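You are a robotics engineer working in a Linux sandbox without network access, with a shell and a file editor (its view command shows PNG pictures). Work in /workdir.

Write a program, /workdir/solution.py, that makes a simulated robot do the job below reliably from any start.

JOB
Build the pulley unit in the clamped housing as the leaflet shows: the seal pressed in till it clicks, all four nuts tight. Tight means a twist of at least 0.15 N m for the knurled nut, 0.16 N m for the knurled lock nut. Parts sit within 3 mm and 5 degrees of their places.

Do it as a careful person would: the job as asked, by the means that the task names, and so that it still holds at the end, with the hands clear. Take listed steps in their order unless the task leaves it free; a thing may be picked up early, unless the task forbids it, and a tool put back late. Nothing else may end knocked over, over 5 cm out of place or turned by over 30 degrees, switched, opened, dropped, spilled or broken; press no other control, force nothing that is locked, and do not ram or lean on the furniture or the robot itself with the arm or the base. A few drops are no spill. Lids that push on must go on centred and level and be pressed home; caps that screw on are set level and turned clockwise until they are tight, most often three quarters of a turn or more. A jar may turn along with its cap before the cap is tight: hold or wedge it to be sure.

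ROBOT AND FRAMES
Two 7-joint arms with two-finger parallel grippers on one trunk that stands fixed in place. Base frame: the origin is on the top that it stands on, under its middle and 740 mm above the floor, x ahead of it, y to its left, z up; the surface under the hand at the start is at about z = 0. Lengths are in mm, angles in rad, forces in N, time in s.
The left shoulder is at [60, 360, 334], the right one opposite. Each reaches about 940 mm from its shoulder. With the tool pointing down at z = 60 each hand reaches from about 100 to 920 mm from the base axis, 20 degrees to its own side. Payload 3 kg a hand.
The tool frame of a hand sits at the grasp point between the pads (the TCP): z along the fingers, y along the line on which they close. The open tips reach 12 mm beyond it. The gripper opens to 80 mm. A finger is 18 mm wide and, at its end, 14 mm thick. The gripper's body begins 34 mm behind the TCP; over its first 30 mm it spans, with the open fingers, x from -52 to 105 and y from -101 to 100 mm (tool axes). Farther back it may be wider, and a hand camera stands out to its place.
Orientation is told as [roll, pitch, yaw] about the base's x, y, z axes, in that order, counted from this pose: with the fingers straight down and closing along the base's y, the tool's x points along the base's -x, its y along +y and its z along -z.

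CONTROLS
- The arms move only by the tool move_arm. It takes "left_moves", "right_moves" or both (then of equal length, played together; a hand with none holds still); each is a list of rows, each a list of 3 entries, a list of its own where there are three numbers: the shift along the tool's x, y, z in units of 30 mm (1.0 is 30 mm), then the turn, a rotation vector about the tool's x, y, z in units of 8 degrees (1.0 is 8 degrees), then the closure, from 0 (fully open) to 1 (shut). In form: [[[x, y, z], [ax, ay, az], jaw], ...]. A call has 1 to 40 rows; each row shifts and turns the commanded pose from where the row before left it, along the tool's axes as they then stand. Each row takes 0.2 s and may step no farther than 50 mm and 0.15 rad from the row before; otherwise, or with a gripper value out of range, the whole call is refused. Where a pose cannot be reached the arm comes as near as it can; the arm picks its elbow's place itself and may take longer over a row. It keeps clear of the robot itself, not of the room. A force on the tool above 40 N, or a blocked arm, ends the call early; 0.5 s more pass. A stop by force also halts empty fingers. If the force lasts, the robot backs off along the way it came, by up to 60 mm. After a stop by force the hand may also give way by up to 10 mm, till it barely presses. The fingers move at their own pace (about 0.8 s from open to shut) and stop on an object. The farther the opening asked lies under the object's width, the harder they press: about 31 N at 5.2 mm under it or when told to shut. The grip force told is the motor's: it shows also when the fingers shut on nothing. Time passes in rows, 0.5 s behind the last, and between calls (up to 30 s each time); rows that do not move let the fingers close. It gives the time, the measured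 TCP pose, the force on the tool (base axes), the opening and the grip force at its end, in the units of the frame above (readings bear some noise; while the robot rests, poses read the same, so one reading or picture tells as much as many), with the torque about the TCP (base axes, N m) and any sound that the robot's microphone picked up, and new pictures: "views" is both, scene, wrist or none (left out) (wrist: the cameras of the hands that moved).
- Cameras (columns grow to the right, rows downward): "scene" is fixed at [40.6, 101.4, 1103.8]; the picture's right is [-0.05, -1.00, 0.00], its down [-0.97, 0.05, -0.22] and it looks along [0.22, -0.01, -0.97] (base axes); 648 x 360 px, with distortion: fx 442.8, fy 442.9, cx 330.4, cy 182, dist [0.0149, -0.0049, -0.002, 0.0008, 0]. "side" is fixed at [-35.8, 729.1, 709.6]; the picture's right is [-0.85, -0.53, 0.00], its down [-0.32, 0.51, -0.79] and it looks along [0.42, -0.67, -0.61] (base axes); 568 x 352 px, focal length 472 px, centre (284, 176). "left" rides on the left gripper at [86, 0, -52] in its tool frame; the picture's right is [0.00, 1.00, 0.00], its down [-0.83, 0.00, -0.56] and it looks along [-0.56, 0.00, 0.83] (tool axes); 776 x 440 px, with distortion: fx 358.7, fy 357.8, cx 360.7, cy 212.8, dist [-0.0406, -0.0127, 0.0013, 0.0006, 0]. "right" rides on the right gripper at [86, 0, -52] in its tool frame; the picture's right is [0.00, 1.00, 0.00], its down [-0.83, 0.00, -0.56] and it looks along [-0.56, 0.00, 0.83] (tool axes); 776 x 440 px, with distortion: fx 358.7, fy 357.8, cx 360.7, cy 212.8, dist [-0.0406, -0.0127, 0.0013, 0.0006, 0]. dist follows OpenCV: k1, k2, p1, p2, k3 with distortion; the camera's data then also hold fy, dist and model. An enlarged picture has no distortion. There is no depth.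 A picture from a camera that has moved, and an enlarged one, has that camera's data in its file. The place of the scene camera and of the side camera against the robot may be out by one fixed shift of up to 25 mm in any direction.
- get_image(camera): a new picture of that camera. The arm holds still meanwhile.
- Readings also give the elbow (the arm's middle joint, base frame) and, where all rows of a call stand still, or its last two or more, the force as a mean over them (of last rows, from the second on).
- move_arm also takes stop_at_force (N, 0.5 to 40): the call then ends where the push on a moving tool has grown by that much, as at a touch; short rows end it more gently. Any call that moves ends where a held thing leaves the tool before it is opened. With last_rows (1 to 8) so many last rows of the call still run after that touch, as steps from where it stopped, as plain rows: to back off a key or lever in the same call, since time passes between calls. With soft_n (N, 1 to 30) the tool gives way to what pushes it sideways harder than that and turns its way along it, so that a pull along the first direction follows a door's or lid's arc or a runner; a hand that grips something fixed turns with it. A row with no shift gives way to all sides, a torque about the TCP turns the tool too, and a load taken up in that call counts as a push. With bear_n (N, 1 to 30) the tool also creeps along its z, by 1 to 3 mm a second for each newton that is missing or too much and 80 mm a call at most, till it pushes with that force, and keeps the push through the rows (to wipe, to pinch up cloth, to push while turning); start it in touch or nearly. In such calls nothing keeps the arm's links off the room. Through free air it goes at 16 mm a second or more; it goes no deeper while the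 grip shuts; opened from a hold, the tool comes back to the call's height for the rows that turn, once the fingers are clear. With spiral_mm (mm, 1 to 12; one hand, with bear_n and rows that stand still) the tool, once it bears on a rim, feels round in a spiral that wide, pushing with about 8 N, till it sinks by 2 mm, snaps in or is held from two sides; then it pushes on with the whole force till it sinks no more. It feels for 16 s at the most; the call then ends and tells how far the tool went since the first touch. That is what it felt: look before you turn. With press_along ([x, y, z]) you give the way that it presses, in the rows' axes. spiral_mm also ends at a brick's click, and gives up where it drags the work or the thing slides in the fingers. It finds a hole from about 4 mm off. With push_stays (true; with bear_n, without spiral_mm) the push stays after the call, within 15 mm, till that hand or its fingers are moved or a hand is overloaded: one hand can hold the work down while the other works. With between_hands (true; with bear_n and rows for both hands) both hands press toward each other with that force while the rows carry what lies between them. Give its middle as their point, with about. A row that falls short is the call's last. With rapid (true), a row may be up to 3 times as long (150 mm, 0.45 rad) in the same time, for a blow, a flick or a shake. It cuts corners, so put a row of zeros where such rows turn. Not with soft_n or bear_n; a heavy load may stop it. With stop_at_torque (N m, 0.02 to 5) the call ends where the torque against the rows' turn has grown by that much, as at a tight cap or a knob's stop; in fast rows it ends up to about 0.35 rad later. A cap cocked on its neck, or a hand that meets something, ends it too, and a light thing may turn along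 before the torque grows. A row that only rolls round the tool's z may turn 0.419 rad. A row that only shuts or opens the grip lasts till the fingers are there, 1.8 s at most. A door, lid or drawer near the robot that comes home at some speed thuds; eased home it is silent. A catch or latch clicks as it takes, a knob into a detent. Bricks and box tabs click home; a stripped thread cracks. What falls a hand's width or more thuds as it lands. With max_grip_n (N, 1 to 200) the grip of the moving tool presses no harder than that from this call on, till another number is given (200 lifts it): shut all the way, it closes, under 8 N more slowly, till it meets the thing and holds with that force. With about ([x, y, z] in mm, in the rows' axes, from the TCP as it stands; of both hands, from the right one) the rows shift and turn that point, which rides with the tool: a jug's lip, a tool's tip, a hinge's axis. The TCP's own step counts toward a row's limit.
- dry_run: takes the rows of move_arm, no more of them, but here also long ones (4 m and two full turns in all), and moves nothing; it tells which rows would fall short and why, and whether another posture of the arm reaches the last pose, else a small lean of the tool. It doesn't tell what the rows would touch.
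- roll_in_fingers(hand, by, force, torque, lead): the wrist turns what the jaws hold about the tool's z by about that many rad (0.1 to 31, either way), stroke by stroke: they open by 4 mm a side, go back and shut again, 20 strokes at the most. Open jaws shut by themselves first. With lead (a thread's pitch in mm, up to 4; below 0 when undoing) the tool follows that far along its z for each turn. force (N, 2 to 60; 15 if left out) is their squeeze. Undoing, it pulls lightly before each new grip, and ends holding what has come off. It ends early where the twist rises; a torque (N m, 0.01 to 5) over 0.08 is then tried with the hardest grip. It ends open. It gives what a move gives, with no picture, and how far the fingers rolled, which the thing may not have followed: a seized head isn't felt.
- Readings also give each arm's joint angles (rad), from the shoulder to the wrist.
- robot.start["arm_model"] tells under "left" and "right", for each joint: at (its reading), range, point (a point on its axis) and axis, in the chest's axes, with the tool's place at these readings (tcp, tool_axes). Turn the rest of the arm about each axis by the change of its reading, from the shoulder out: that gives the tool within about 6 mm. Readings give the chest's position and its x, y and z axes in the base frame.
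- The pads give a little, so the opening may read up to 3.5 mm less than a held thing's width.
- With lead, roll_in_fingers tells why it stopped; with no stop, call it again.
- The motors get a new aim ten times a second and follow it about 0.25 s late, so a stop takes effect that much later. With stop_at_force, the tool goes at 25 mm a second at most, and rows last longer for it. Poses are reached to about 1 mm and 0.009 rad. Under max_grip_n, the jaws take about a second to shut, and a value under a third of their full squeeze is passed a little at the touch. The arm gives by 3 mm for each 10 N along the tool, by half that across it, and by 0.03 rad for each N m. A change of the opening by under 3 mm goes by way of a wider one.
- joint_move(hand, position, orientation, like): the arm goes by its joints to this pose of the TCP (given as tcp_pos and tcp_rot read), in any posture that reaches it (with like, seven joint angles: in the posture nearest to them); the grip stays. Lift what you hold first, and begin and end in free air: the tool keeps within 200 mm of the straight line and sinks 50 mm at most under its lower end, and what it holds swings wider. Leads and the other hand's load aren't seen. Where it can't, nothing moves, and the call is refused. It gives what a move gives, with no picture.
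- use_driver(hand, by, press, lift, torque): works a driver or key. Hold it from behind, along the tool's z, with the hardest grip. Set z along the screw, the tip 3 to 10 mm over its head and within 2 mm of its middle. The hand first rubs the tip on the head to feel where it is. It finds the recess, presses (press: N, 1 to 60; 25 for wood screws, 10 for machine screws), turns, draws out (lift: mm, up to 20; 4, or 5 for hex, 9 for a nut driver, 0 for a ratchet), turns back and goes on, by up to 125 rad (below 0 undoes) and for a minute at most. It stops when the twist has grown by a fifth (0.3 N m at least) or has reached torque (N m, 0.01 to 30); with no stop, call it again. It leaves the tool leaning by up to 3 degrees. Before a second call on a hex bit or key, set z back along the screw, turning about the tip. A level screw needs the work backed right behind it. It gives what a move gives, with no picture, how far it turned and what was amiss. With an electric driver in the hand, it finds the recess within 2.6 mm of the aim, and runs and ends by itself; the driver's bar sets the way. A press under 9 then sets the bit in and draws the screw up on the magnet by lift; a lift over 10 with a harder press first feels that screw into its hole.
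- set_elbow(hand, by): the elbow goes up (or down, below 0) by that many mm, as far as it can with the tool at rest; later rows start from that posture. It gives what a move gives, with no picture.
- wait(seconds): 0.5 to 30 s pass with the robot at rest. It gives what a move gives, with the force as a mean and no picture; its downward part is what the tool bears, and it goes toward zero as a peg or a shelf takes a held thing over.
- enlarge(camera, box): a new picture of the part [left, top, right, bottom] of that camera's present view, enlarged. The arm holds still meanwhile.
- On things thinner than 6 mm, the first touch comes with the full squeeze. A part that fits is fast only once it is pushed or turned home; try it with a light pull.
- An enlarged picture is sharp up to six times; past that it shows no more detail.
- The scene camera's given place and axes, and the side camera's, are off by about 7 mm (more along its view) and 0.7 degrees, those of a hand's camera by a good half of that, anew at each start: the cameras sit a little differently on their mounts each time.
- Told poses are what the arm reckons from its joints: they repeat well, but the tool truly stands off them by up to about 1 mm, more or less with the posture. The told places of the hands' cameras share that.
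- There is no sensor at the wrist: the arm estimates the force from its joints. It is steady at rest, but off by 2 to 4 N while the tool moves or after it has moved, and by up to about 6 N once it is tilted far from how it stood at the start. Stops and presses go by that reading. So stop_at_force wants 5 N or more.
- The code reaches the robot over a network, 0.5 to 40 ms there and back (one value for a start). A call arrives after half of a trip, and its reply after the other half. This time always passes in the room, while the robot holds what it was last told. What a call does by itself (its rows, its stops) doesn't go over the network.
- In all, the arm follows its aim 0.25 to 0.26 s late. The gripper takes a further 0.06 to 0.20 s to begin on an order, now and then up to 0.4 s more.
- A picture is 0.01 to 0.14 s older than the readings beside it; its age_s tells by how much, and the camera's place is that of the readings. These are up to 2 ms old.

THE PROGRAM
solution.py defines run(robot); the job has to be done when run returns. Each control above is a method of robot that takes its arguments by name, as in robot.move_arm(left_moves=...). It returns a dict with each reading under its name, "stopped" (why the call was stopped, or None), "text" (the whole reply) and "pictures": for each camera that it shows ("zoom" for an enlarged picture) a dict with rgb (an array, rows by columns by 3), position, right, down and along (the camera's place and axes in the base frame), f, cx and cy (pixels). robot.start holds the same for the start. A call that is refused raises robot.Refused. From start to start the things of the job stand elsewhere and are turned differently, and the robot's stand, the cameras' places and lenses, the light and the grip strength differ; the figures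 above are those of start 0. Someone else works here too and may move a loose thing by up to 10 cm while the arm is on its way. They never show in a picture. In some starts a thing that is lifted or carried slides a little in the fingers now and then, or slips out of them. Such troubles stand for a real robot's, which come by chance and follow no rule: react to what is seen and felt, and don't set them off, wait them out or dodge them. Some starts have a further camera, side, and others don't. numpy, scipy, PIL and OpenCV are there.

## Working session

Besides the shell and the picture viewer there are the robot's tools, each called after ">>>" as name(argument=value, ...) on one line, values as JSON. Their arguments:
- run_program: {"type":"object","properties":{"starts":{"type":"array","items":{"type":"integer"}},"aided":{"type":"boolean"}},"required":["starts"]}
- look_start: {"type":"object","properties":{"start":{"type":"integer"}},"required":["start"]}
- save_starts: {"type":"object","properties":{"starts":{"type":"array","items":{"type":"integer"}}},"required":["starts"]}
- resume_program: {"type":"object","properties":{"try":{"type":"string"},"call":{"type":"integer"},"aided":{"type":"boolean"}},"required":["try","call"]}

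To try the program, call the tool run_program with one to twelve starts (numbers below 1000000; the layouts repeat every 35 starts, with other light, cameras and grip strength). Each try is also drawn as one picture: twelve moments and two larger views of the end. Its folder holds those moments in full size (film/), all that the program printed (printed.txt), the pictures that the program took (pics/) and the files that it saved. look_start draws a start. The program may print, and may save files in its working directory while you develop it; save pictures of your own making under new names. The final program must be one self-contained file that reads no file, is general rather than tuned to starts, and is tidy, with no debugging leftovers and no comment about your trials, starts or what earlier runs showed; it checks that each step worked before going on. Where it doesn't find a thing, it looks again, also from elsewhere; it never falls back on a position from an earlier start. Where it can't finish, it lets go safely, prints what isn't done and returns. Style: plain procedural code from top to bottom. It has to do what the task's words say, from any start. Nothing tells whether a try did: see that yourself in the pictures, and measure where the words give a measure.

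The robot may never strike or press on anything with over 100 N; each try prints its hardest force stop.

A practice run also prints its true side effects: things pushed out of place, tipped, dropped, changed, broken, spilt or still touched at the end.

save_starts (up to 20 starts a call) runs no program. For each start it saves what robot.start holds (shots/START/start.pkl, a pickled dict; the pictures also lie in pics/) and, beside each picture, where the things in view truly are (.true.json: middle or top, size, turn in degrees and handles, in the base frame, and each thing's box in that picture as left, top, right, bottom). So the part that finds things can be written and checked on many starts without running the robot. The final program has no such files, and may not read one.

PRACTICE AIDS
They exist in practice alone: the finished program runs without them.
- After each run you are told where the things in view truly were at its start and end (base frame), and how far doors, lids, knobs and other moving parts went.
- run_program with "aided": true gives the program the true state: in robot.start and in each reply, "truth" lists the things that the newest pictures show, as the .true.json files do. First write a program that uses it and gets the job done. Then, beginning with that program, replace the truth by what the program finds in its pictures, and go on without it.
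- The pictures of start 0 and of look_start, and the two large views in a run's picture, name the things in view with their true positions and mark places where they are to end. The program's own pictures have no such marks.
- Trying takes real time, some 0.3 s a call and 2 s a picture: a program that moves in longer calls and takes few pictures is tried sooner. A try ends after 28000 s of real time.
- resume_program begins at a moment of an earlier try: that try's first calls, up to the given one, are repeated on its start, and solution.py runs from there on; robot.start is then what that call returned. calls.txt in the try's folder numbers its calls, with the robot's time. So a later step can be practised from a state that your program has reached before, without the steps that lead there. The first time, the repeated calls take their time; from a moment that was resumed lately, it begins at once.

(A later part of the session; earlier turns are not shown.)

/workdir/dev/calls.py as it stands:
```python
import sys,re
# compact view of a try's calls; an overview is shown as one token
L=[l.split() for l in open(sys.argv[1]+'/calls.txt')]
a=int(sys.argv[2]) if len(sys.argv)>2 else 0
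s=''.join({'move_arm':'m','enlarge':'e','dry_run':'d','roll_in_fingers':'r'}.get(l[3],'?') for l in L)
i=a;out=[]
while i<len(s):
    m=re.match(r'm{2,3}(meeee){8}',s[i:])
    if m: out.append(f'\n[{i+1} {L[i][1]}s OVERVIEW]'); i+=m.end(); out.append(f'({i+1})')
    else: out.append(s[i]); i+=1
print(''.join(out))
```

>>> run_program(starts=[254,255,256,257,258,259,260,261,262,263,264,265])

```text
start 254: the program ran to its end; ended at 1259 s after 500 calls; force stops 0; side effects: none; picture: runs/050_start254/film.png
truly, at the start (base frame, mm): shaft middle [472.0, 312.0, 73.0], turned -150.0 degrees; ball bearing middle [143.0, -30.0, 8.0], turned -151.0 degrees; ball bearing middle [286.0, 200.0, 8.0], turned 102.0 degrees; brass spacer middle [331.0, 50.0, 8.0], turned -101.0 degrees; blue cover middle [310.0, -455.0, 12.0], turned 163.0 degrees; black sleeve middle [458.0, -433.0, 18.0], turned 168.0 degrees; belt pulley middle [278.0, 373.0, 10.0], turned -69.0 degrees; knurled nut middle [272.0, -228.0, 6.0], turned -60.0 degrees; knurled nut middle [466.0, -7.0, 6.0], turned 12.0 degrees; knurled nut middle [341.0, -227.0, 6.0], turned -88.0 degrees; shaft seal middle [410.0, -195.0, 5.0], turned 8.0 degrees; knurled lock nut middle [426.0, -348.0, 7.0], turned -134.0 degrees; leaflet middle [632.0, -145.0, 133.0], turned -89.0 degrees; shaft holder middle [420.0, 99.0, 8.0], turned -90.0 degrees
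truly, at the end (base frame, mm): shaft middle [315.0, -76.0, 85.0], turned 92.0 degrees; ball bearing middle [315.0, -76.0, 44.0], turned -173.0 degrees; ball bearing middle [315.0, -76.0, 75.0], turned 99.0 degrees; brass spacer middle [315.0, -76.0, 59.0], turned -92.0 degrees; blue cover middle [327.0, -76.0, 95.0], turned -89.0 degrees; black sleeve middle [315.0, -76.0, 100.0], turned -124.0 degrees; belt pulley middle [315.0, -76.0, 128.0], turned -119.0 degrees; knurled nut middle [290.0, -119.0, 101.0], turned -102.0 degrees; knurled nut middle [290.0, -33.0, 101.0], turned -180.0 degrees; knurled nut middle [365.0, -76.0, 101.0], turned -100.0 degrees; shaft seal middle [315.0, -76.0, 105.0], turned -44.0 degrees; knurled lock nut middle [315.0, -76.0, 146.0], turned -77.0 degrees; shaft holder middle [420.0, 99.0, 8.0], turned -90.0 degrees
The pulley unit is built.

start 255: the program ran to its end; ended at 1279 s after 547 calls; force stops 0; side effects: none; picture: runs/050_start255/film.png
truly, at the start (base frame, mm): shaft middle [510.0, 354.0, 73.0], turned -165.0 degrees; ball bearing middle [294.0, 168.0, 8.0], turned 169.0 degrees; ball bearing middle [599.0, 222.0, 8.0], turned 162.0 degrees; brass spacer middle [128.0, 109.0, 8.0], turned -179.0 degrees; blue cover middle [379.0, -265.0, 12.0], turned -92.0 degrees; black sleeve middle [461.0, -346.0, 18.0], turned -170.0 degrees; belt pulley middle [212.0, 265.0, 10.0], turned -142.0 degrees; knurled nut middle [554.0, -439.0, 6.0], turned 120.0 degrees; knurled nut middle [465.0, -55.0, 6.0], turned 79.0 degrees; knurled nut middle [464.0, -231.0, 6.0], turned -178.0 degrees; shaft seal middle [362.0, -392.0, 5.0], turned -169.0 degrees; knurled lock nut middle [180.0, -84.0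, 7.0], turned 0.0 degrees; leaflet middle [639.0, -100.0, 133.0], turned -99.0 degrees; shaft holder middle [420.0, 149.0, 8.0], turned -90.0 degrees
truly, at the end (base frame, mm): shaft middle [315.0, -26.0, 85.0], turned 90.0 degrees; ball bearing middle [315.0, -26.0, 44.0], turned 148.0 degrees; ball bearing middle [315.0, -26.0, 75.0], turned 120.0 degrees; brass spacer middle [316.0, -26.0, 59.0], turned 161.0 degrees; blue cover middle [327.0, -26.0, 95.0], turned -90.0 degrees; black sleeve middle [315.0, -26.0, 100.0], turned -96.0 degrees; belt pulley middle [315.0, -26.0, 128.0], turned -170.0 degrees; knurled nut middle [290.0, 17.0, 101.0], turned -177.0 degrees; knurled nut middle [290.0, -69.0, 101.0], turned 121.0 degrees; knurled nut middle [365.0, -26.0, 101.0], turned 177.0 degrees; shaft seal middle [315.0, -26.0, 105.0], turned -105.0 degrees; knurled lock nut middle [315.0, -26.0, 146.0], turned 0.0 degrees; shaft holder middle [420.0, 149.0, 8.0], turned -90.0 degrees
The pulley unit is built.

start 256: the program ran to its end; ended at 1110 s after 391 calls; force stops 0; side effects: none; picture: runs/050_start256/film.png
truly, at the start (base frame, mm): shaft middle [182.0, 292.0, 73.0], turned 30.0 degrees; ball bearing middle [266.0, 128.0, 8.0], turned 152.0 degrees; ball bearing middle [404.0, 234.0, 8.0], turned 110.0 degrees; brass spacer middle [284.0, 262.0, 8.0], turned 31.0 degrees; blue cover middle [203.0, -276.0, 12.0], turned -133.0 degrees; black sleeve middle [192.0, -413.0, 18.0], turned 39.0 degrees; belt pulley middle [165.0, 32.0, 10.0], turned 55.0 degrees; knurled nut middle [120.0, -82.0, 6.0], turned 70.0 degrees; knurled nut middle [366.0, -345.0, 6.0], turned 157.0 degrees; knurled nut middle [425.0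, -389.0, 6.0], turned 77.0 degrees; shaft seal middle [381.0, 10.0, 5.0], turned 122.0 degrees; knurled lock nut middle [297.0, -414.0, 7.0], turned 18.0 degrees; leaflet middle [581.0, -71.0, 133.0], turned -102.0 degrees; shaft holder middle [370.0, 99.0, 8.0], turned -90.0 degrees
truly, at the end (base frame, mm): shaft middle [265.0, -76.0, 85.0], turned -92.0 degrees; ball bearing middle [265.0, -76.0, 44.0], turned 133.0 degrees; ball bearing middle [265.0, -76.0, 75.0], turned 60.0 degrees; brass spacer middle [265.0, -76.0, 59.0], turned -16.0 degrees; blue cover middle [277.0, -76.0, 95.0], turned -90.0 degrees; black sleeve middle [265.0, -76.0, 100.0], turned 122.0 degrees; belt pulley middle [265.0, -76.0, 128.0], turned 47.0 degrees; knurled nut middle [240.0, -119.0, 101.0], turned 24.0 degrees; knurled nut middle [315.0, -76.0, 101.0], turned 178.0 degrees; knurled nut middle [240.0, -33.0, 101.0], turned 123.0 degrees; shaft seal middle [265.0, -76.0, 105.0], turned -173.0 degrees; knurled lock nut middle [265.0, -76.0, 146.0], turned 94.0 degrees; shaft holder middle [370.0, 99.0, 8.0], turned -90.0 degrees
The pulley unit is built.

start 257: the program ran to its end; ended at 1185 s after 450 calls; force stops 0; side effects: none; picture: runs/050_start257/film.png
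truly, at the start (base frame, mm): shaft middle [413.0, 287.0, 14.0], turned -36.0 degrees; ball bearing middle [161.0, 16.0, 8.0], turned 7.0 degrees; ball bearing middle [469.0, 394.0, 8.0], turned -34.0 degrees; brass spacer middle [411.0, 82.0, 8.0], turned -85.0 degrees; blue cover middle [350.0, -166.0, 12.0], turned -22.0 degrees; black sleeve middle [458.0, -221.0, 18.0], turned 124.0 degrees; belt pulley middle [340.0, 361.0, 10.0], turned 164.0 degrees; knurled nut middle [221.0, -391.0, 6.0], turned -142.0 degrees; knurled nut middle [483.0, -21.0, 6.0], turned 147.0 degrees; knurled nut middle [178.0, -183.0, 6.0], turned -46.0 degrees; shaft seal middle [431.0, -44.0, 5.0], turned -87.0 degrees; knurled lock nut middle [459.0, -338.0, 7.0], turned -173.0 degrees; leaflet middle [625.0, 38.0, 133.0], turned -86.0 degrees; shaft holder middle [300.0, 199.0, 8.0], turned -76.0 degrees
truly, at the end (base frame, mm): shaft middle [315.0, 24.0, 85.0], turned -92.0 degrees; ball bearing middle [315.0, 24.0, 44.0], turned 17.0 degrees; ball bearing middle [315.0, 24.0, 75.0], turned -97.0 degrees; brass spacer middle [315.0, 24.0, 59.0], turned 45.0 degrees; blue cover middle [309.0, 34.0, 95.0], turned 30.0 degrees; black sleeve middle [315.0, 24.0, 100.0], turned -176.0 degrees; belt pulley middle [315.0, 24.0, 128.0], turned 108.0 degrees; knurled nut middle [290.0, -19.0, 101.0], turned 171.0 degrees; knurled nut middle [365.0, 24.0, 101.0], turned 133.0 degrees; knurled nut middle [290.0, 67.0, 101.0], turned 29.0 degrees; shaft seal middle [315.0, 24.0, 105.0], turned -51.0 degrees; knurled lock nut middle [315.0, 24.0, 146.0], turned -106.0 degrees
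The pulley unit is built.

start 258: the program ran to its end; ended at 1721 s after 654 calls; force stops 1, the hardest at 40 N; side effects: none; picture: runs/050_start258/film.png
truly, at the start (base frame, mm): shaft middle [448.0, -62.0, 73.0], turned -78.0 degrees; ball bearing middle [526.0, 128.0, 8.0], turned 138.0 degrees; ball bearing middle [291.0, -5.0, 8.0], turned 148.0 degrees; brass spacer middle [394.0, 341.0, 8.0], turned 78.0 degrees; blue cover middle [476.0, -597.0, 12.0], turned 133.0 degrees; black sleeve middle [376.0, -357.0, 18.0], turned -46.0 degrees; belt pulley middle [275.0, 90.0, 10.0], turned -171.0 degrees; knurled nut middle [184.0, -441.0, 6.0], turned -92.0 degrees; knurled nut middle [190.0, -259.0, 6.0], turned 5.0 degrees; knurled nut middle [105.0, -198.0, 6.0], turned -104.0 degrees; shaft seal middle [481.0, -201.0, 5.0], turned -57.0 degrees; knurled lock nut middle [297.0, -238.0, 7.0], turned -172.0 degrees; leaflet middle [636.0, -214.0, 133.0], turned -88.0 degrees; shaft holder middle [420.0, 49.0, 8.0], turned -90.0 degrees
truly, at the end (base frame, mm): shaft middle [315.0, -126.0, 85.0], turned -2.0 degrees; ball bearing middle [315.0, -126.0, 44.0], turned 91.0 degrees; ball bearing middle [315.0, -126.0, 75.0], turned 167.0 degrees; brass spacer middle [315.0, -126.0, 59.0], turned 7.0 degrees; blue cover middle [309.0, -137.0, 95.0], turned 150.0 degrees; black sleeve middle [315.0, -126.0, 100.0], turned -6.0 degrees; belt pulley middle [315.0, -126.0, 128.0], turned 172.0 degrees; knurled nut middle [290.0, -83.0, 101.0], turned -33.0 degrees; knurled nut middle [290.0, -169.0, 101.0], turned -68.0 degrees; knurled nut middle [365.0, -126.0, 101.0], turned -159.0 degrees; shaft seal middle [315.0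, -126.0, 105.0], turned -29.0 degrees; knurled lock nut middle [315.0, -126.0, 146.0], turned 8.0 degrees; leaflet middle [636.0, -214.0, 133.0], turned -88.0 degrees
The pulley unit is built.

start 259: the program ran to its end; ended at 1151 s after 440 calls; force stops 0; side effects: none; picture: runs/050_start259/film.png
truly, at the start (base frame, mm): shaft middle [403.0, 260.0, 73.0], turned 116.0 degrees; ball bearing middle [182.0, 122.0, 8.0], turned -24.0 degrees; ball bearing middle [458.0, 47.0, 8.0], turned -87.0 degrees; brass spacer middle [292.0, 379.0, 8.0], turned 102.0 degrees; blue cover middle [321.0, -192.0, 12.0], turned 93.0 degrees; black sleeve middle [467.0, -261.0, 18.0], turned -142.0 degrees; belt pulley middle [423.0, 361.0, 10.0], turned -9.0 degrees; knurled nut middle [200.0, -239.0, 6.0], turned -48.0 degrees; knurled nut middle [301.0, -446.0, 6.0], turned -31.0 degrees; knurled nut middle [440.0, -210.0, 6.0], turned 104.0 degrees; shaft seal middle [383.0, -424.0, 5.0], turned 24.0 degrees; knurled lock nut middle [564.0, -213.0, 7.0], turned 23.0 degrees; leaflet middle [633.0, 56.0, 133.0], turned -99.0 degrees; shaft holder middle [420.0, 149.0, 8.0], turned -90.0 degrees
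truly, at the end (base frame, mm): shaft middle [315.0, -26.0, 85.0], turned 1.0 degrees; ball bearing middle [315.0, -26.0, 44.0], turned -40.0 degrees; ball bearing middle [315.0, -26.0, 75.0], turned -120.0 degrees; brass spacer middle [315.0, -26.0, 59.0], turned 40.0 degrees; blue cover middle [309.0, -37.0, 95.0], turned 151.0 degrees; black sleeve middle [315.0, -26.0, 100.0], turned -92.0 degrees; belt pulley middle [315.0, -26.0, 128.0], turned -66.0 degrees; knurled nut middle [290.0, -69.0, 101.0], turned -158.0 degrees; knurled nut middle [290.0, 17.0, 101.0], turned 34.0 degrees; knurled nut middle [365.0, -26.0, 101.0], turned 149.0 degrees; shaft seal middle [315.0, -26.0, 105.0], turned 93.0 degrees; knurled lock nut middle [315.0, -26.0, 146.0], turned 33.0 degrees; shaft holder middle [420.0, 149.0, 8.0], turned -90.0 degrees
The pulley unit is built.

start 260: the program ran to its end; ended at 1353 s after 572 calls; force stops 0; side effects: none; picture: runs/050_start260/film.png
truly, at the start (base frame, mm): shaft middle [161.0, 73.0, 73.0], turned 121.0 degrees; ball bearing middle [433.0, 92.0, 8.0], turned 21.0 degrees; ball bearing middle [463.0, 333.0, 8.0], turned -83.0 degrees; brass spacer middle [321.0, 266.0, 8.0], turned -42.0 degrees; blue cover middle [83.0, -131.0, 12.0], turned 169.0 degrees; black sleeve middle [335.0, -46.0, 18.0], turned 5.0 degrees; belt pulley middle [170.0, 176.0, 10.0], turned -20.0 degrees; knurled nut middle [247.0, -105.0, 6.0], turned 59.0 degrees; knurled nut middle [235.0, -392.0, 6.0], turned 12.0 degrees; knurled nut middle [338.0, -271.0, 6.0], turned 138.0 degrees; shaft seal middle [324.0, -120.0, 5.0], turned 44.0 degrees; knurled lock nut middle [389.0, -171.0, 7.0], turned -171.0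 degrees; shaft holder middle [420.0, 249.0, 8.0], turned -90.0 degrees; leaflet middle [629.0, 50.0, 133.0], turned -84.0 degrees
truly, at the end (base frame, mm): shaft middle [315.0, 74.0, 85.0], turned 88.0 degrees; ball bearing middle [315.0, 74.0, 75.0], turned 7.0 degrees; ball bearing middle [315.0, 74.0, 44.0], turned -139.0 degrees; brass spacer middle [315.0, 74.0, 59.0], turned -52.0 degrees; blue cover middle [308.0, 63.0, 95.0], turned 150.0 degrees; black sleeve middle [315.0, 74.0, 100.0], turned -27.0 degrees; belt pulley middle [315.0, 74.0, 128.0], turned -57.0 degrees; knurled nut middle [290.0, 117.0, 101.0], turned 41.0 degrees; knurled nut middle [290.0, 31.0, 101.0], turned 169.0 degrees; knurled nut middle [365.0, 74.0, 101.0], turned 142.0 degrees; shaft seal middle [315.0, 74.0, 105.0], turned 60.0 degrees; knurled lock nut middle [315.0, 74.0, 146.0], turned -125.0 degrees; shaft holder middle [420.0, 249.0, 8.0], turned -90.0 degrees
The pulley unit is built.

start 261: the program ran to its end; ended at 1152 s after 446 calls; force stops 0; side effects: none; picture: runs/050_start261/film.png
truly, at the start (base frame, mm): shaft middle [268.0, 45.0, 73.0], turned -141.0 degrees; ball bearing middle [432.0, -74.0, 8.0], turned 140.0 degrees; ball bearing middle [241.0, 127.0, 8.0], turned 147.0 degrees; brass spacer middle [490.0, 65.0, 8.0], turned 82.0 degrees; blue cover middle [215.0, -237.0, 12.0], turned 9.0 degrees; black sleeve middle [401.0, -199.0, 18.0], turned -31.0 degrees; belt pulley middle [399.0, 290.0, 10.0], turned 176.0 degrees; knurled nut middle [501.0, -65.0, 6.0], turned -41.0 degrees; knurled nut middle [285.0, -438.0, 6.0], turned 36.0 degrees; knurled nut middle [494.0, -446.0, 6.0], turned 5.0 degrees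; shaft seal middle [496.0, -334.0, 5.0], turned 43.0 degrees; knurled lock nut middle [348.0, -280.0, 7.0], turned -145.0 degrees; leaflet middle [655.0, -99.0, 133.0], turned -90.0 degrees; shaft holder middle [420.0, 99.0, 8.0], turned -90.0 degrees
truly, at the end (base frame, mm): shaft middle [315.0, -76.0, 85.0], turned 178.0 degrees; ball bearing middle [315.0, -76.0, 75.0], turned 145.0 degrees; ball bearing middle [315.0, -76.0, 44.0], turned 150.0 degrees; brass spacer middle [315.0, -76.0, 59.0], turned 64.0 degrees; blue cover middle [309.0, -65.0, 95.0], turned 30.0 degrees; black sleeve middle [315.0, -76.0, 100.0], turned -76.0 degrees; belt pulley middle [315.0, -76.0, 128.0], turned 135.0 degrees; knurled nut middle [290.0, -33.0, 101.0], turned -1.0 degrees; knurled nut middle [290.0, -119.0, 101.0], turned -27.0 degrees; knurled nut middle [365.0, -76.0, 101.0], turned 41.0 degrees; shaft seal middle [315.0, -76.0, 105.0], turned 81.0 degrees; knurled lock nut middle [315.0, -76.0, 146.0], turned -125.0 degrees; shaft holder middle [420.0, 99.0, 8.0], turned -90.0 degrees
The pulley unit is built.

start 262: the program ran to its end; ended at 1333 s after 576 calls; force stops 0; side effects: none; picture: runs/050_start262/film.png
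truly, at the start (base frame, mm): shaft middle [482.0, 309.0, 73.0], turned -156.0 degrees; ball bearing middle [389.0, 323.0, 8.0], turned 143.0 degrees; ball bearing middle [222.0, 289.0, 8.0], turned -20.0 degrees; brass spacer middle [320.0, 209.0, 8.0], turned -33.0 degrees; blue cover middle [449.0, -64.0, 12.0], turned 128.0 degrees; black sleeve middle [102.0, -127.0, 18.0], turned 108.0 degrees; belt pulley middle [82.0, 124.0, 10.0], turned -80.0 degrees; knurled nut middle [359.0, -283.0, 6.0], turned 142.0 degrees; knurled nut middle [468.0, -186.0, 6.0], turned -1.0 degrees; knurled nut middle [232.0, -407.0, 6.0], turned 23.0 degrees; shaft seal middle [278.0, -170.0, 5.0], turned -168.0 degrees; knurled lock nut middle [386.0, -456.0, 7.0], turned 168.0 degrees; leaflet middle [649.0, -87.0, 133.0], turned -91.0 degrees; shaft holder middle [420.0, 149.0, 8.0], turned -90.0 degrees
truly, at the end (base frame, mm): shaft middle [315.0, -26.0, 85.0], turned 90.0 degrees; ball bearing middle [315.0, -26.0, 44.0], turned 108.0 degrees; ball bearing middle [315.0, -26.0, 75.0], turned -56.0 degrees; brass spacer middle [315.0, -26.0, 59.0], turned -19.0 degrees; blue cover middle [309.0, -37.0, 95.0], turned 150.0 degrees; black sleeve middle [315.0, -26.0, 100.0], turned 130.0 degrees; belt pulley middle [315.0, -26.0, 128.0], turned -118.0 degrees; knurled nut middle [365.0, -26.0, 101.0], turned 145.0 degrees; knurled nut middle [290.0, 17.0, 101.0], turned -153.0 degrees; knurled nut middle [290.0, -69.0, 101.0], turned -35.0 degrees; shaft seal middle [315.0, -26.0, 105.0], turned 149.0 degrees; knurled lock nut middle [315.0, -26.0, 146.0], turned -115.0 degrees; shaft holder middle [420.0, 149.0, 8.0], turned -90.0 degrees
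The pulley unit is built.

start 263: the program ran to its end; ended at 1182 s after 445 calls; force stops 0; side effects: none; picture: runs/050_start263/film.png
truly, at the start (base frame, mm): shaft middle [380.0, 266.0, 73.0], turned -66.0 degrees; ball bearing middle [318.0, 85.0, 8.0], turned -118.0 degrees; ball bearing middle [152.0, 27.0, 8.0], turned -121.0 degrees; brass spacer middle [426.0, 341.0, 8.0], turned -168.0 degrees; blue cover middle [175.0, -237.0, 12.0], turned -15.0 degrees; black sleeve middle [217.0, -522.0, 18.0], turned -68.0 degrees; belt pulley middle [182.0, 232.0, 10.0], turned -114.0 degrees; knurled nut middle [404.0, -23.0, 6.0], turned -169.0 degrees; knurled nut middle [500.0, -325.0, 6.0], turned -29.0 degrees; knurled nut middle [363.0, -489.0, 6.0], turned 169.0 degrees; shaft seal middle [417.0, -161.0, 5.0], turned -35.0 degrees; knurled lock nut middle [356.0, -335.0, 7.0], turned 102.0 degrees; leaflet middle [634.0, -126.0, 133.0], turned -88.0 degrees; shaft holder middle [420.0, 49.0, 8.0], turned -90.0 degrees
truly, at the end (base frame, mm): shaft middle [315.0, -126.0, 85.0], turned -178.0 degrees; ball bearing middle [315.0, -126.0, 75.0], turned -135.0 degrees; ball bearing middle [315.0, -126.0, 44.0], turned -145.0 degrees; brass spacer middle [315.0, -126.0, 59.0], turned 129.0 degrees; blue cover middle [327.0, -126.0, 95.0], turned -90.0 degrees; black sleeve middle [315.0, -126.0, 100.0], turned 45.0 degrees; belt pulley middle [315.0, -126.0, 128.0], turned -125.0 degrees; knurled nut middle [290.0, -169.0, 101.0], turned -136.0 degrees; knurled nut middle [290.0, -83.0, 101.0], turned 39.0 degrees; knurled nut middle [365.0, -126.0, 101.0], turned -135.0 degrees; shaft seal middle [315.0, -126.0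, 105.0], turned -4.0 degrees; knurled lock nut middle [315.0, -126.0, 146.0], turned 149.0 degrees
The pulley unit is built.

start 264: the program ran to its end; ended at 1358 s after 464 calls; force stops 0; side effects: none; picture: runs/050_start264/film.png
truly, at the start (base frame, mm): shaft middle [215.0, 270.0, 73.0], turned 131.0 degrees; ball bearing middle [416.0, -14.0, 8.0], turned -102.0 degrees; ball bearing middle [339.0, 281.0, 8.0], turned 140.0 degrees; brass spacer middle [207.0, -112.0, 8.0], turned -166.0 degrees; blue cover middle [399.0, -436.0, 12.0], turned -50.0 degrees; black sleeve middle [265.0, -387.0, 18.0], turned 88.0 degrees; belt pulley middle [524.0, 288.0, 10.0], turned 19.0 degrees; knurled nut middle [359.0, -199.0, 6.0], turned -15.0 degrees; knurled nut middle [407.0, -76.0, 6.0], turned -138.0 degrees; knurled nut middle [156.0, -222.0, 6.0], turned 130.0 degrees; shaft seal middle [427.0, -159.0, 5.0], turned 173.0 degrees; knurled lock nut middle [576.0, -372.0, 7.0], turned -109.0 degrees; leaflet middle [622.0, -24.0, 133.0], turned -89.0 degrees; shaft holder middle [420.0, 149.0, 8.0], turned -90.0 degrees
truly, at the end (base frame, mm): shaft middle [315.0, -26.0, 85.0], turned 91.0 degrees; ball bearing middle [315.0, -26.0, 75.0], turned 153.0 degrees; ball bearing middle [315.0, -26.0, 44.0], turned 104.0 degrees; brass spacer middle [315.0, -26.0, 59.0], turned -131.0 degrees; blue cover middle [309.0, -15.0, 95.0], turned 29.0 degrees; black sleeve middle [315.0, -26.0, 100.0], turned 158.0 degrees; belt pulley middle [315.0, -26.0, 128.0], turned -34.0 degrees; knurled nut middle [365.0, -26.0, 101.0], turned 12.0 degrees; knurled nut middle [290.0, 17.0, 101.0], turned 104.0 degrees; knurled nut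 middle [290.0, -69.0, 101.0], turned -3.0 degrees; shaft seal middle [315.0, -26.0, 105.0], turned -157.0 degrees; knurled lock nut middle [315.0, -26.0, 146.0], turned -47.0 degrees; shaft holder middle [420.0, 149.0, 8.0], turned -90.0 degrees
The pulley unit is built.

start 265: the program ran to its end; ended at 1233 s after 508 calls; force stops 0; side effects: none; picture: runs/050_start265/film.png
truly, at the start (base frame, mm): shaft middle [425.0, -90.0, 73.0], turned -167.0 degrees; ball bearing middle [283.0, 180.0, 8.0], turned 21.0 degrees; ball bearing middle [204.0, 308.0, 8.0], turned -32.0 degrees; brass spacer middle [370.0, 263.0, 8.0], turned -162.0 degrees; blue cover middle [187.0, -49.0, 12.0], turned 175.0 degrees; black sleeve middle [349.0, -366.0, 18.0], turned -21.0 degrees; belt pulley middle [293.0, 275.0, 10.0], turned -2.0 degrees; knurled nut middle [528.0, -355.0, 6.0], turned 170.0 degrees; knurled nut middle [332.0, -182.0, 6.0], turned -120.0 degrees; knurled nut middle [445.0, -315.0, 6.0], turned -91.0 degrees; shaft seal middle [464.0, 43.0, 5.0], turned -31.0 degrees; knurled lock nut middle [394.0, -304.0, 7.0], turned 137.0 degrees; leaflet middle [615.0, -27.0, 133.0], turned -90.0 degrees; shaft holder middle [420.0, 149.0, 8.0], turned -90.0 degrees
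truly, at the end (base frame, mm): shaft middle [315.0, -26.0, 85.0], turned -90.0 degrees; ball bearing middle [315.0, -26.0, 44.0], turned -4.0 degrees; ball bearing middle [315.0, -26.0, 75.0], turned -117.0 degrees; brass spacer middle [315.0, -26.0, 59.0], turned 154.0 degrees; blue cover middle [309.0, -36.0, 95.0], turned 150.0 degrees; black sleeve middle [315.0, -26.0, 100.0], turned 34.0 degrees; belt pulley middle [315.0, -26.0, 128.0], turned -39.0 degrees; knurled nut middle [290.0, -69.0, 101.0], turned -125.0 degrees; knurled nut middle [290.0, 17.0, 101.0], turned -131.0 degrees; knurled nut middle [365.0, -26.0, 101.0], turned -51.0 degrees; shaft seal middle [315.0, -26.0, 105.0], turned -57.0 degrees; knurled lock nut middle [315.0, -26.0, 146.0], turned -174.0 degrees; shaft holder middle [420.0, 149.0, 8.0], turned -90.0 degrees
The pulley unit is built.
```

```bash
cd /workdir; ls runs/050_start258; cat runs/050_start258/printed.txt; for s in 254 255 256 257 258 259 260 261 262 263 264 265; do echo "== $s"; python dev/calls.py runs/050_start$s | tr '\n' ' ' | cut -c1-1500; echo; done
```

```text
calls.txt
film
film.png
pics
printed.txt
solution.py
The pulley unit is built.
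== 254
 [1 1.8s OVERVIEW](43)mmemememememmemememememdmemmmmdmmmmmmmmememdmemmmmdmemmmmmmememdmemmmmdmemmmmmmemeddmemmmmdmemmmmmmememdmemmmmdmemmmmmmemedmemmmmm [173 331.9s OVERVIEW](216)mdmemmmmdmemmmmmmememmmmmmmmmmmmmmmrmmememdmemmmmdmemmmmmmememmmmmmmmmmmmmmmmrmmememdmemmmmdmemmmmmmememmmmmmmmmmmmmmmrmmememdmemmmmdmemmmmmmememmmmmdmemmmmdmemmmmmmememddmemmmmdm [395 1008.4s OVERVIEW](438)mdmemmmmdmemmmmmmememdmemmmmdmemmmmmmememmmmmmmmmmmmmmrmrmmemem 

== 255
 [1 2.0s OVERVIEW](43)mmemememememmemememememdmemmmmdmmmmmmmmemedmemmmmdmemmmmmmememdmemmmmdmemmmmmmememdmemmmm [132 235.9s OVERVIEW](175)mdmemmmmm [184 287.8s OVERVIEW](227)mdmemmmmdmemmmmmmememdmemmmmdmemmmmmmemedmemmmmdmemmmmmmememmmmmmmmmmmmmmmrmmemedmemmmmdmemmmmmmememmmmmmmmmmmmmmmrmmemedmemmmmdmemmmmmmememmmmmmmmmmmmmmmmrmmememdmemmmmdmemmmmmmememmmmmdmemmmmdm [422 1007.0s OVERVIEW](465)mdmemmmmdmemmmmmmememdmemmmmdmemmmmmmememdmemmmmdmemmmmmmememmmmmmmmmmmmmmrmrmmemem 

== 256
 [1 1.8s OVERVIEW](43)mmemememememmemememememdmemmmmdmmmmmmmmemedmemmmmdmemmmmmmemedmemmmmdmemmmmmmemedmemmmmdmemmmmmmememdmemmmmdmemmmmmmemedmemmmmdmemmmmmmmememmmmmmmmmmmmmmmrmmemedmemmmmdmemmmmmmememmmmmmmmmmmmmmmrmmememdmemmmmdmemmmmmmememmmmmmmmmmmmmmmrmmemedmemmmmdmemmmmmmememmmmmmddmemmmmdmemmmmmmememdmemmmmdmemmmmmmememdmemmmmdmemmmmmmememmmmmmmmmmmmmmrmrmmemem 

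== 257
 [1 2.0s OVERVIEW](43)mmemememememmemememememdmedmmmmmmdmmm [80 129.4s OVERVIEW](123)mdmemmmmdmmmmmmmmemedmemmmmdmemmmmmmemedmemmmmdmemmmmmmemedmemmmmdmemmmmmmememdmemmmmdmemmmmmmemedmemmmmdmemmmmmmmememmmmmmmmmmmmmmmrmmememdmemmmmdmemmmmmmememmmmmmmmmmmmmmmmrmmemedmemmmmdmemmmmmmememmmmmmmmmmmmmmmmrmmememdmemmmmdmemmmmmmememmmmmdmemmmmdmemmmmmmememdmemmmmdmemmmmmmememdmemmmmdmemmmmmmememmmmmmmmmmmmmmrmrmmemem 

== 258
 [1 2.2s OVERVIEW](43)mmemememememmememememedmemmmmdmmmmmmmmememdmemmmmdmemmmmmmemedmemmmmdmemmmmmmemedmemmmmdmemmmmmmememdmemmmmdmemmmmmmemedmemmmmdmemmmmmmememmmmmmmmmmmmmmmrmrmrmrmmemedmemmmmdmemmmmmmememmmmmmmmmmmmmmmrmrmrmrmrmrmmemedmemmmmdmemmmmmmememmmmmmmmmmmmmmmmrmmememdmemmmmdmemmmmmmememmmmmmdmemmmmdmemmmmmmememdmemmmmdmemmmmmmemedddddmemmmmmm [377 1061.6s OVERVIEW](420)mdmmemmmmdmemmmmmmememmmmmmmmmmmmmmrmrmrmmememmmmmmmmmmmmmmmdmmmmmdmmm [490 1419.1s OVERVIEW](533)mdmmmmmdmmm [544 1473.9s OVERVIEW](587)mmmmmmmdmemmmmdmemmmmmmemedmemmmmdmemmmmmmememmmmmmmmmmmmmmrmrmmemem 

== 259
 [1 1.8s OVERVIEW](43)mmemememememmemememememdmemmmmdmmmmmmmmememdmemmmmdmemmmmmmememdmemmmmdmemmmmmmemedmemmmmdmemmmmmmememdmemmmmdmemmmmmmemedmemmmmdmemmmmmmememmmmmmmmmmmmmmmrmmemedmemm [209 485.3s OVERVIEW](252)mdmemmmmdmemmmmmmememmmmmmmmmmmmmmmrmmemedmemmmmdmemmmmmmememmmmmmmmmmmmmmmmrmmememdmemmmmdmemmmmmmememmmmmdmemmmmdmemmmmmmememdmemmmmdmemmmmmmememdmemmmmdmemmmmmmememmmmmmmmmmmmmmrmrmmemem 

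== 260
 [1 1.8s OVERVIEW](43)mmemememememmemememememdmemmmmdmmmmmmmmemedmemmmmdmemmmmmmemedmemmmmdm [113 196.9s OVERVIEW](156)mdmemmmmdmemmmmmmemedmemmmmdmemmmmmmemedmemmmmdmemmmmmmememdmemmmmm [223 371.3s OVERVIEW](266)mdmemmmmdmemmmmmmememmmmmmmmmmmmmmmrmmemedmemmmmdmemmmmmmmememmmmmmmmmmmmmmmrmmemedmemmmmdmemmmmmmememmmmmmmmmmmmmmmmrmrmrmmememdmemmmmdmemmmmmmememmmmmdmemmmmdmemmmmmmememdmmmmmdmmm [448 1080.9s OVERVIEW](491)mdmemmmmdmemmmmmmememdmemmmmdmemmmmmmemedmemmmmdmemmmmmmememmmmmmmmmmmmmmrmrmmemem 

== 261
 [1 2.2s OVERVIEW](43)mmemememememmemememememdmemmmmdmmmmmmmmemeddddddddmemmmmdmemmmmmmemedmemmmmdmemmmmmmememdmemmmmdmemmmmmmemedmemmm [156 274.4s OVERVIEW](199)mdmemmmmdmemmmmmmemedmemmmmdmemmmmmmememmmmmmmmmmmmmmmrmmemedmemmmmdmemmmmmmememmmmmmmmmmmmmmmrmmemedmemmmmdmemmmmmmememmmmmmmmmmmmmmmmrmmememdmemmmmdmemmmmmmememmmmmdmemmmmdmemmmmmmememdmemmmmdmemmmmmmememdmemmmmdmemmmmmmememmmmmmmmmmmmmmrmrmmemem 

== 262
 [1 1.8s OVERVIEW](43)mmemememememmemememememdmemmmmdmmmmmmmmemedmemmmmdmemmmmmmemedmemmmmdmemmmmmmemedmemmmmdmemmmmmmememdmemmmmdmemmmmmmemedmemmmmdmemmmmmmememmmmmmmmmmmmmmmrmmemedmemmmm [209 476.9s OVERVIEW](252)mdmemmmmdm [262 531.5s OVERVIEW](305)mdmemmmmdmemmmmmmemedmmmmmdmmmmmmmmmmmmm [345 659.7s OVERVIEW](388)mdmemmmmdmemmmmmmememmmmmmmmmmmmmmmrmmemedmemmmmdmemmmmmmememmmmmmmmmmmmmmmmrmmememdmemmmmdmemmmmmmememmmmmmdmemmmmdmemmmmmmememdmemmmmdmemmmmmmemedmemmmmdmemmmmmmememmmmmmmmmmmmmmrmrmmemem 

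== 263
 [1 2.0s OVERVIEW](43)mmemememememmemememememdmemmmmdmmmmmmmmememdmemmmmdmemmmmmmememdmemmmmdmemmmmmmemedmemmmmdmemmmmmmememdddmemmmmdmemmmmmmemedmemmmmdmemmmmmmememmmmmmmmmmmmmmmrmmemedmemmmmdmemmmmmmememmmmmmmmmmmmmmmrmmememdmemmmmdmemmmmmmememmmmmmmmmmmmmmmrmrmmememdmemmmmdmemmmmmmememmmmmdmemmm [320 904.0s OVERVIEW](363)mdmemmmmdmemmmmmmememdmemmmmdmemmmmmmememdmemmmmdmemmmmmmememmmmmmmmmmmmmmrmrmmemem 

== 264
 [1 1.8s OVERVIEW](43)mmemememememmemememememdmemmmmdmmmmmmmmemedmemmmmdmemmmmmmememdmemmmmdmemmmmmmemedmemmmmdmemmmmmmemedmemmmm [150 272.2s OVERVIEW](193)mdmemmmmdmemmmmmmemedmemmmmdmemmmmmmememmmmmmmmmmmmmmmrmmemedmemmmmdmemmmmmmememmmmmmmmmmmmmmmrmrmrmrmrmrmrmrmrmrmrmmemedmemmmmdmemmmmmmememmmmmmmmmmmmmmmmrmrmrmmememdmemmmmdmemmmmmmememmmmmdmemmmmdmemmmmmmememdmemmmmdmemmmmmmememdmemmmmdmemmmmmmememmmmmmmmmmmmmmrmrmmemem 

== 265
 [1 2.0s OVERVIEW](43)mmemememememmememememedmemmmmdmmmmmmmmememdmemmmmdmemmmmmmemedmemmmmdmemmmmmmemedmemmmmdddddddddddmmm [144 235.7s OVERVIEW](187)mdmemmmmdmemmmmmmememdmemmmmdmemmmmmmemedmemmmmm [235 378.6s OVERVIEW](278)mdmemmmmdmemmmmmmememmmmmmmmmmmmmmmrmmemedmemmmmdmemmmmmmememmmmmmmmmmmmmmmrmrmmemedmemmmmdmemmmmmmememmmmmmmmmmmmmmmmrmmemedmemmmmdmemmmmmmememmmmmmdmemmmmdmemmmmmmememdmemmmmdmemmmmmmememdmemmmmdmemmmmmmememmmmmmmmmmmmmmrmrmmemem 
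```

View /workdir/runs/050_start258/film.png

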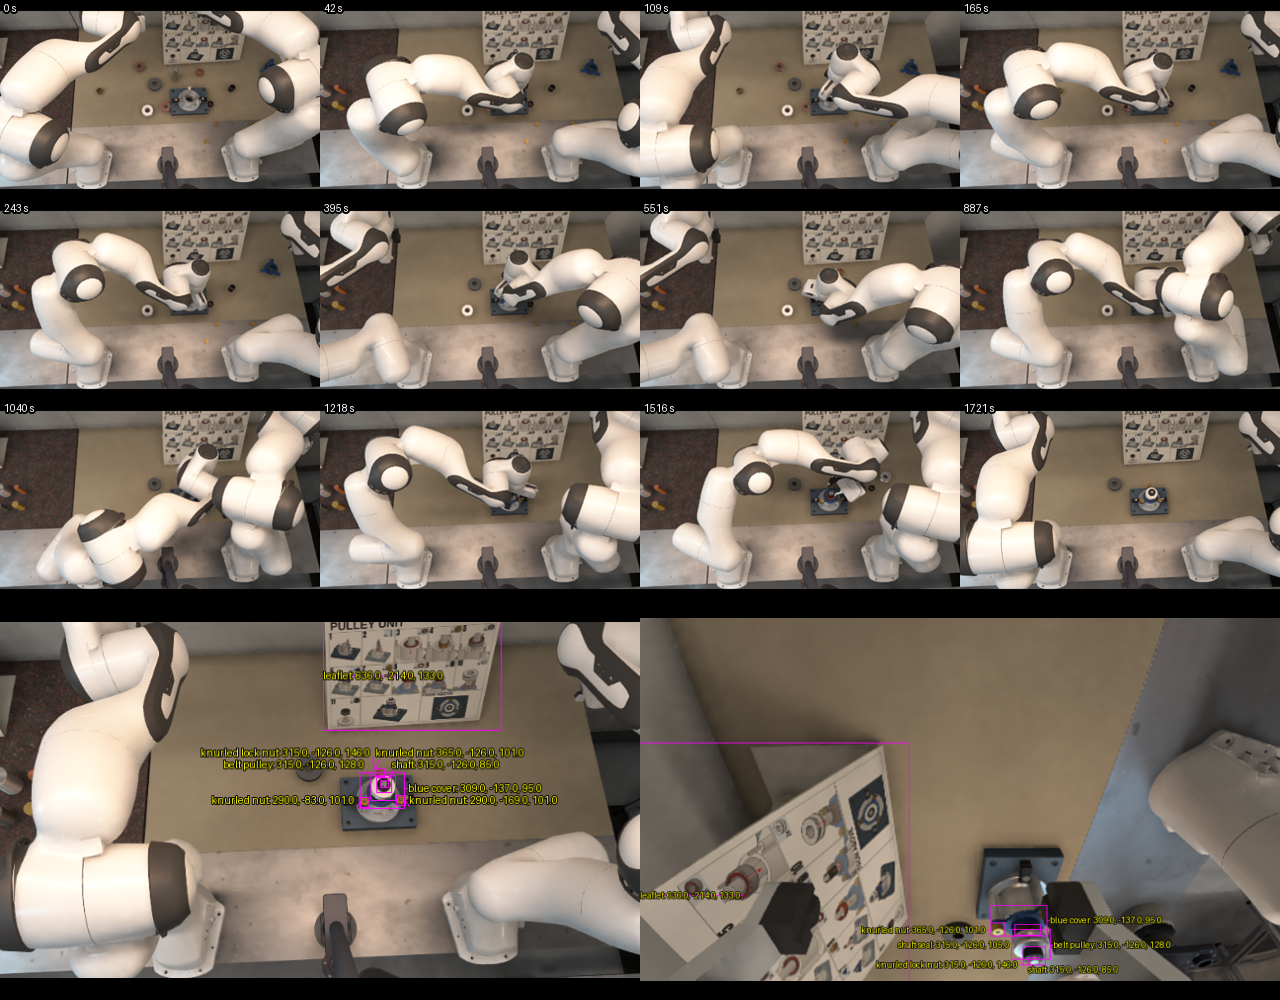

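```bash
cd /workdir; sed -n 420,1053p solution.py | sed -n '400,640p'
```

```text
    score, seen = search_levels(pics, model, base, range(-12, 3))
    if score > .3 and seen[2] < base[2] - 2.5:
        load['at'] += R.T @ ((seen - base) * UP)
    if load['kind'] == 'cover':
        score, _, yaw = search(pics, model, seen, 2, .4, np.radians(np.arange(-10, 10, .5)))
        if score > .3:
            load['axes'] = R.T @ turn(yaw)


# ---------------------------------------------------------------- building

def carry(hand, place, heights):
    """Brings the held part over a place, turned so that it can go down through some heights; tells if it is there."""
    ahead, yaws = bearing_from(hand, place), np.arange(*YAW_RANGE[hand], .2)
    ends = np.array([holding_stance(hand, place + heights[-1] * UP, ahead + yaw) for yaw in yaws])
    costs = abs(ends[:, 3] - ahead) - np.minimum(clearance(hand, ends), 10)
    for end in ends[costs.argsort()[:10]]:
        top = lifted(end, heights[0] - heights[-1])
        if reachable(hand, route(hand, stance(hand), top) + [end]):
            return travel(hand, top) and holds(hand)
    return False


def sink(hand, place):
    """Lowers the held part's underside to a place, feeling round where it catches; tells whether it gets there."""
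    goal = holding_stance(hand, place, stance(hand)[3])
    caught = move(hand, goal, pace=5, twist=.03, stop_at_force=10)['stopped']
    if caught and holds(hand) and stance(hand)[2] > goal[2] + 2.5:
        play(hand, [row(hand)] * 2, bear_n=8, spiral_mm=4, press_along=downward(hand))
        if stance(hand)[2] > goal[2] + 2.5:
            move(hand, np.r_[stance(hand)[:2], goal[2:]], pace=3, stop_at_force=7)
    off = stance(hand) - goal
    return holds(hand) and off[2] < 4 and np.linalg.norm(off[:2]) < 4


def turn_home(hand):
    """Turns the shaft to and fro on its socket under a light push; tells whether its square foot drops in."""
    axis, first, base = rig['axis'][hand], stance(hand)[3], holding_stance(hand, 0, 0)[2]
    for yaw in first - SIDE[hand] * np.array([1.7, 0, 1.7, 0]):
        move(hand, holding_stance(hand, axis + 9 * UP, stance(hand)[3]), pace=1.5, stop_at_force=7)
        if holds(hand) and stance(hand)[2] > base + 17:
            foot = axis + (stance(hand)[2] - base) * UP
            move(hand, *[holding_stance(hand, foot, step) for step in np.linspace(stance(hand)[3], yaw, 18)[1:]],
                 twist=.055, bear_n=6, press_along=downward(hand), stop_at_torque=.35)
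        if not holds(hand) or stance(hand)[2] < base + 17:
            return holds(hand)
    return False


def lower(hand, place, heights):
    """Lowers the held part through some heights over a place; where it is stuck or lost, the hand comes up again."""
    top, shaft = stance(hand)[2], rig['load'][hand]['kind'] == 'shaft'
    if not shaft:
        note_slide(hand)
    if all(sink(hand, place + z * UP) for z in heights) and (not shaft or turn_home(hand)):
        return True
    if not holds(hand):
        let_go(hand)
    withdraw(hand, top, 10)
    return False


def place_seen(hand, kind, spot, seat):
    """Looks down on a spot of the housing from two sides; gives the place of a part's underside there, or None."""
    place, pics = rig['axis'][hand] + spot, []
    model = MODEL[kind][MODEL[kind][:, 2] > {'shaft': 100, 'cover': 20}.get(kind, 0)]
    heights = np.arange(seat - 10, seat + 20 if kind in ('shaft', 'nut', 'lock nut') else 135)
    rig['width'][hand], yaws = 80, bearing_from(hand, place) + SIDE[hand] * np.array([.5, -1.6])
    make_room(hand)
    for yaw in sorted(yaws, key=lambda yaw: abs(yaw - stance(hand)[3])):
        travel(hand, raised(hand, np.r_[place + turn(yaw) @ [30, 0, 200], yaw, 0], 0))
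        pics.append(shoot(hand, np.vstack([model[:, :3] + place + z * UP for z in heights[[0, -1]]])))
    score, seen = search_levels(pics, model, place, heights, 8 if kind == 'cover' else 1.5)
    merit = score * colour_likeness(pics, {'kind': kind, 'at': seen, 'yaw': 0, 'lying': False})
    enough = np.interp(seat + SIZE[kind][1], [52, 82], [.05, .29])      # it is dark deep in the bore
    return seen if merit > enough else None


def press(hand, top, aside, force):
    """Presses on the ring whose top is at some height, with a fingertip on either side of the shaft."""
    axis, rig['width'][hand] = rig['axis'][hand], 35
    s = np.array([0, 0, 0, bearing_from(hand, axis) + SIDE[hand] * aside, .78])
    s[:3] = axis - tool_axes(s) @ [-9, 0, 12]
    make_room(hand)
    if travel(hand, lifted(s, 190)):
        move(hand, lifted(s, 150), pace=15)
        move(hand, lifted(s, top + 8), pace=5, stop_at_force=10)
        move(hand, lifted(s, top - 9), pace=1.5, stop_at_force=force)
    withdraw(hand)


def take_off(kind, place, turn_over=False):
    """Takes a part off the housing again and sets it aside on the table, if need be on its other face."""
    for _ in range(3):
        plan = plan_grasp([{'kind': kind, 'at': place, 'yaw': 0, 'lying': False}])
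        if plan and travel(plan[0], approach(plan[2])[0]) and grasp(*plan):
            break
    else:
        raise Trouble(f'the {kind} cannot be gripped to take it off again')
    hand, _, grip = plan
    if move(hand, lifted(grip, 175 - place[2]), pace=5, stop_at_force=20)['stopped']:
        let_go(hand)
        withdraw(hand)
    else:
        set_aside(hand, [SIZE[kind][1] / 2, SIZE[kind][0] / 2] * turn_over)


def install(kind, heights, seat, spot=0):
    """Lowers a part through some heights over a spot of the housing and sees that it rests on its seat; gives the hand.

    A bearing that is caught in the mouth of the bore is pressed on lightly till it drops.
    A nut that sinks past its seat, which is the start of its thread, is upside down and is turned over.
    """
    for _ in range(8):
        hand = fetch(kind)
        place = rig['axis'][hand] + spot
        if holds(hand) and carry(hand, place, heights) and lower(hand, place, heights):
            let_go(hand)
            withdraw(hand)
        else:
            set_aside(hand)
            find_parts(overview())
            if not missing(kind):
                continue
        seen = place_seen(hand, kind, spot, seat)
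        for aside in (0, -1, .5):
            if kind == 'bearing' and seen is not None and 76.5 < seen[2] < 92:
                press(hand, 99, aside, 12)
                seen = place_seen(hand, kind, spot, seat)
        if seen is not None and -4.5 < seen[2] - seat < (5 if kind in ('shaft', 'nut', 'cover') else 9):
            world['left'][kind] -= 1
            world['parts'] = sift(world['parts'])
            return hand
        if seen is not None and (seen[2] > seat or 'nut' in kind):
            take_off(kind, seen, bool(seen[2] < seat))
        find_parts(overview())
    raise Trouble(f'the {kind} cannot be brought to its seat')


def strokes(hand, kind, place, middle, tops, squeeze, sweep):
    """Comes down over a nut and turns it, three strokes at each of the heights; gives the last stance."""
    width = SIZE[kind][0]
    starts = [np.r_[place + z * UP, middle + sweep / 2, 0] for z in tops]
    rig['width'][hand] = width + 7
    make_room(hand)
    if not travel(hand, lifted(starts[0], 195 - tops[0])) or any(
            move(hand, goal, pace=5, stop_at_force=10)['stopped'] for goal in (lifted(starts[0], 20), starts[0])):
        withdraw(hand)
        raise Trouble(f'the fingers cannot get round the {kind}')
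    for start in starts:
        rows = rows_through(hand, [start], 10, .13)
        for _ in range(3):
            rows += [row(hand, width=width - squeeze), row(hand)] + [row(hand, sweep / 4)] * 4 + [row(hand)]
            rows += [row(hand, width=width + 7)] + [row(hand, -sweep / 4)] * 4 + [row(hand)]
        play(hand, rows)
    return starts[-1]


def tighten(hand, kind, spot, middle, seat):
    """Spins a nut nearly down by strokes about a middle yaw, then turns it on till the wrist feels it tight."""
    small = kind == 'nut'
    tops = seat + (np.linspace(20, 16.5, 9) if small else np.linspace(21.5, 15.5, 8))
    last = strokes(hand, kind, rig['axis'][hand] + spot, middle, tops, 6 if small else 3, 1.45)
    set_jaws(hand, 0)
    torque = np.clip(rig['read'][hand + '_grasp_force'] * SIZE[kind][0] / 2300, .19, .25)
    set_jaws(hand, SIZE[kind][0] + 7)
    for tried in range(60):
        move(hand, last, pace=5)
        reply = act('roll_in_fingers', hand=hand, by=1 if small else 2, force=60, lead=1,
                    torque=float(max(torque - tried / 200, .19)))
        if 'torque asked for' in reply['text']:
            break
    withdraw(hand)
    seen = place_seen(hand, kind, spot, seat)
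    if 'torque asked for' not in reply['text'] or seen is None or seen[2] > seat + 3:
        raise Trouble(f'the {kind} is not screwed down tight')


def fit_nut(angle, stud):
    """Sets a nut on its stud and tightens it with a hand that can face the shaft from there."""
    hand = install('nut', (175, 116, 101.5), 101.5, stud)
    place = world['housing'] + stud
    hand = next(hand for hand in (hand, *HANDS) if wrist_yaws(hand, place, [angle], .8))
    tighten(hand, 'nut', stud, wrist_yaws(hand, place, [angle], .8)[0], 95)


def press_seal(hand):
    for aside, force in ((0, 20), (-1, 28), (-.5, 35)):
        press(hand, 112, aside, force)
        if world['latched']:
            return
    raise Trouble('the seal does not click home')


def close_up(hand):
    """Presses the seal home and fits what lies over it, taking that off again if the seal is heard to spring out."""
    for _ in range(3):
        press_seal(hand)
        for kind, release, seat in (('sleeve', 113, 82.5), ('pulley', 119.5, 118.5), ('lock nut', 148, 147.5)):
            if world['left'][kind] and world['latched']:
                hand = install(kind, (175, 163, release), seat)
        axis = rig['axis'][hand]
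        if world['latched']:
            tighten(hand, 'lock nut', 0, bearing_from(hand, axis), 138.5)
            if world['latched']:
                return
            strokes(hand, 'lock nut', axis, bearing_from(hand, axis), np.linspace(154, 162, 10), 6, -1.45)
            withdraw(hand)
        for kind, height in (('lock nut', 147.5), ('pulley', 118.5)):
            if not world['left'][kind]:
                world['left'][kind] = 1
                take_off(kind, axis + height * UP)
                find_parts(overview())
    raise Trouble('the seal does not stay home')


def run(robot):
    wake(robot)
    try:
        survey()
        install('shaft', (130, 32), 12)
        for kind, release, seat in (('bearing', 110, 36.5), ('spacer', 109, 51.5), ('bearing', 110, 67.5),
                                    ('cover', 100, 83)):
            install(kind, (175, 163, release), seat)
        for angle, stud in zip(STUD_ANGLES, STUDS):
            fit_nut(angle, stud)
        close_up(install('seal', (175, 163, 111.5), 102))
        print('The pulley unit is built.')
    except (Trouble, robot.Refused) as trouble:
        unfitted = [kind for kind in SIZE if world['left'][kind] and kind != 'holder']
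        print(f'Not done: {trouble}. Parts not fitted: {", ".join(unfitted) or "none"}.')
    if 'leaflet' in world:
        for hand in HANDS:
            set_aside(hand)
            park(hand)
```

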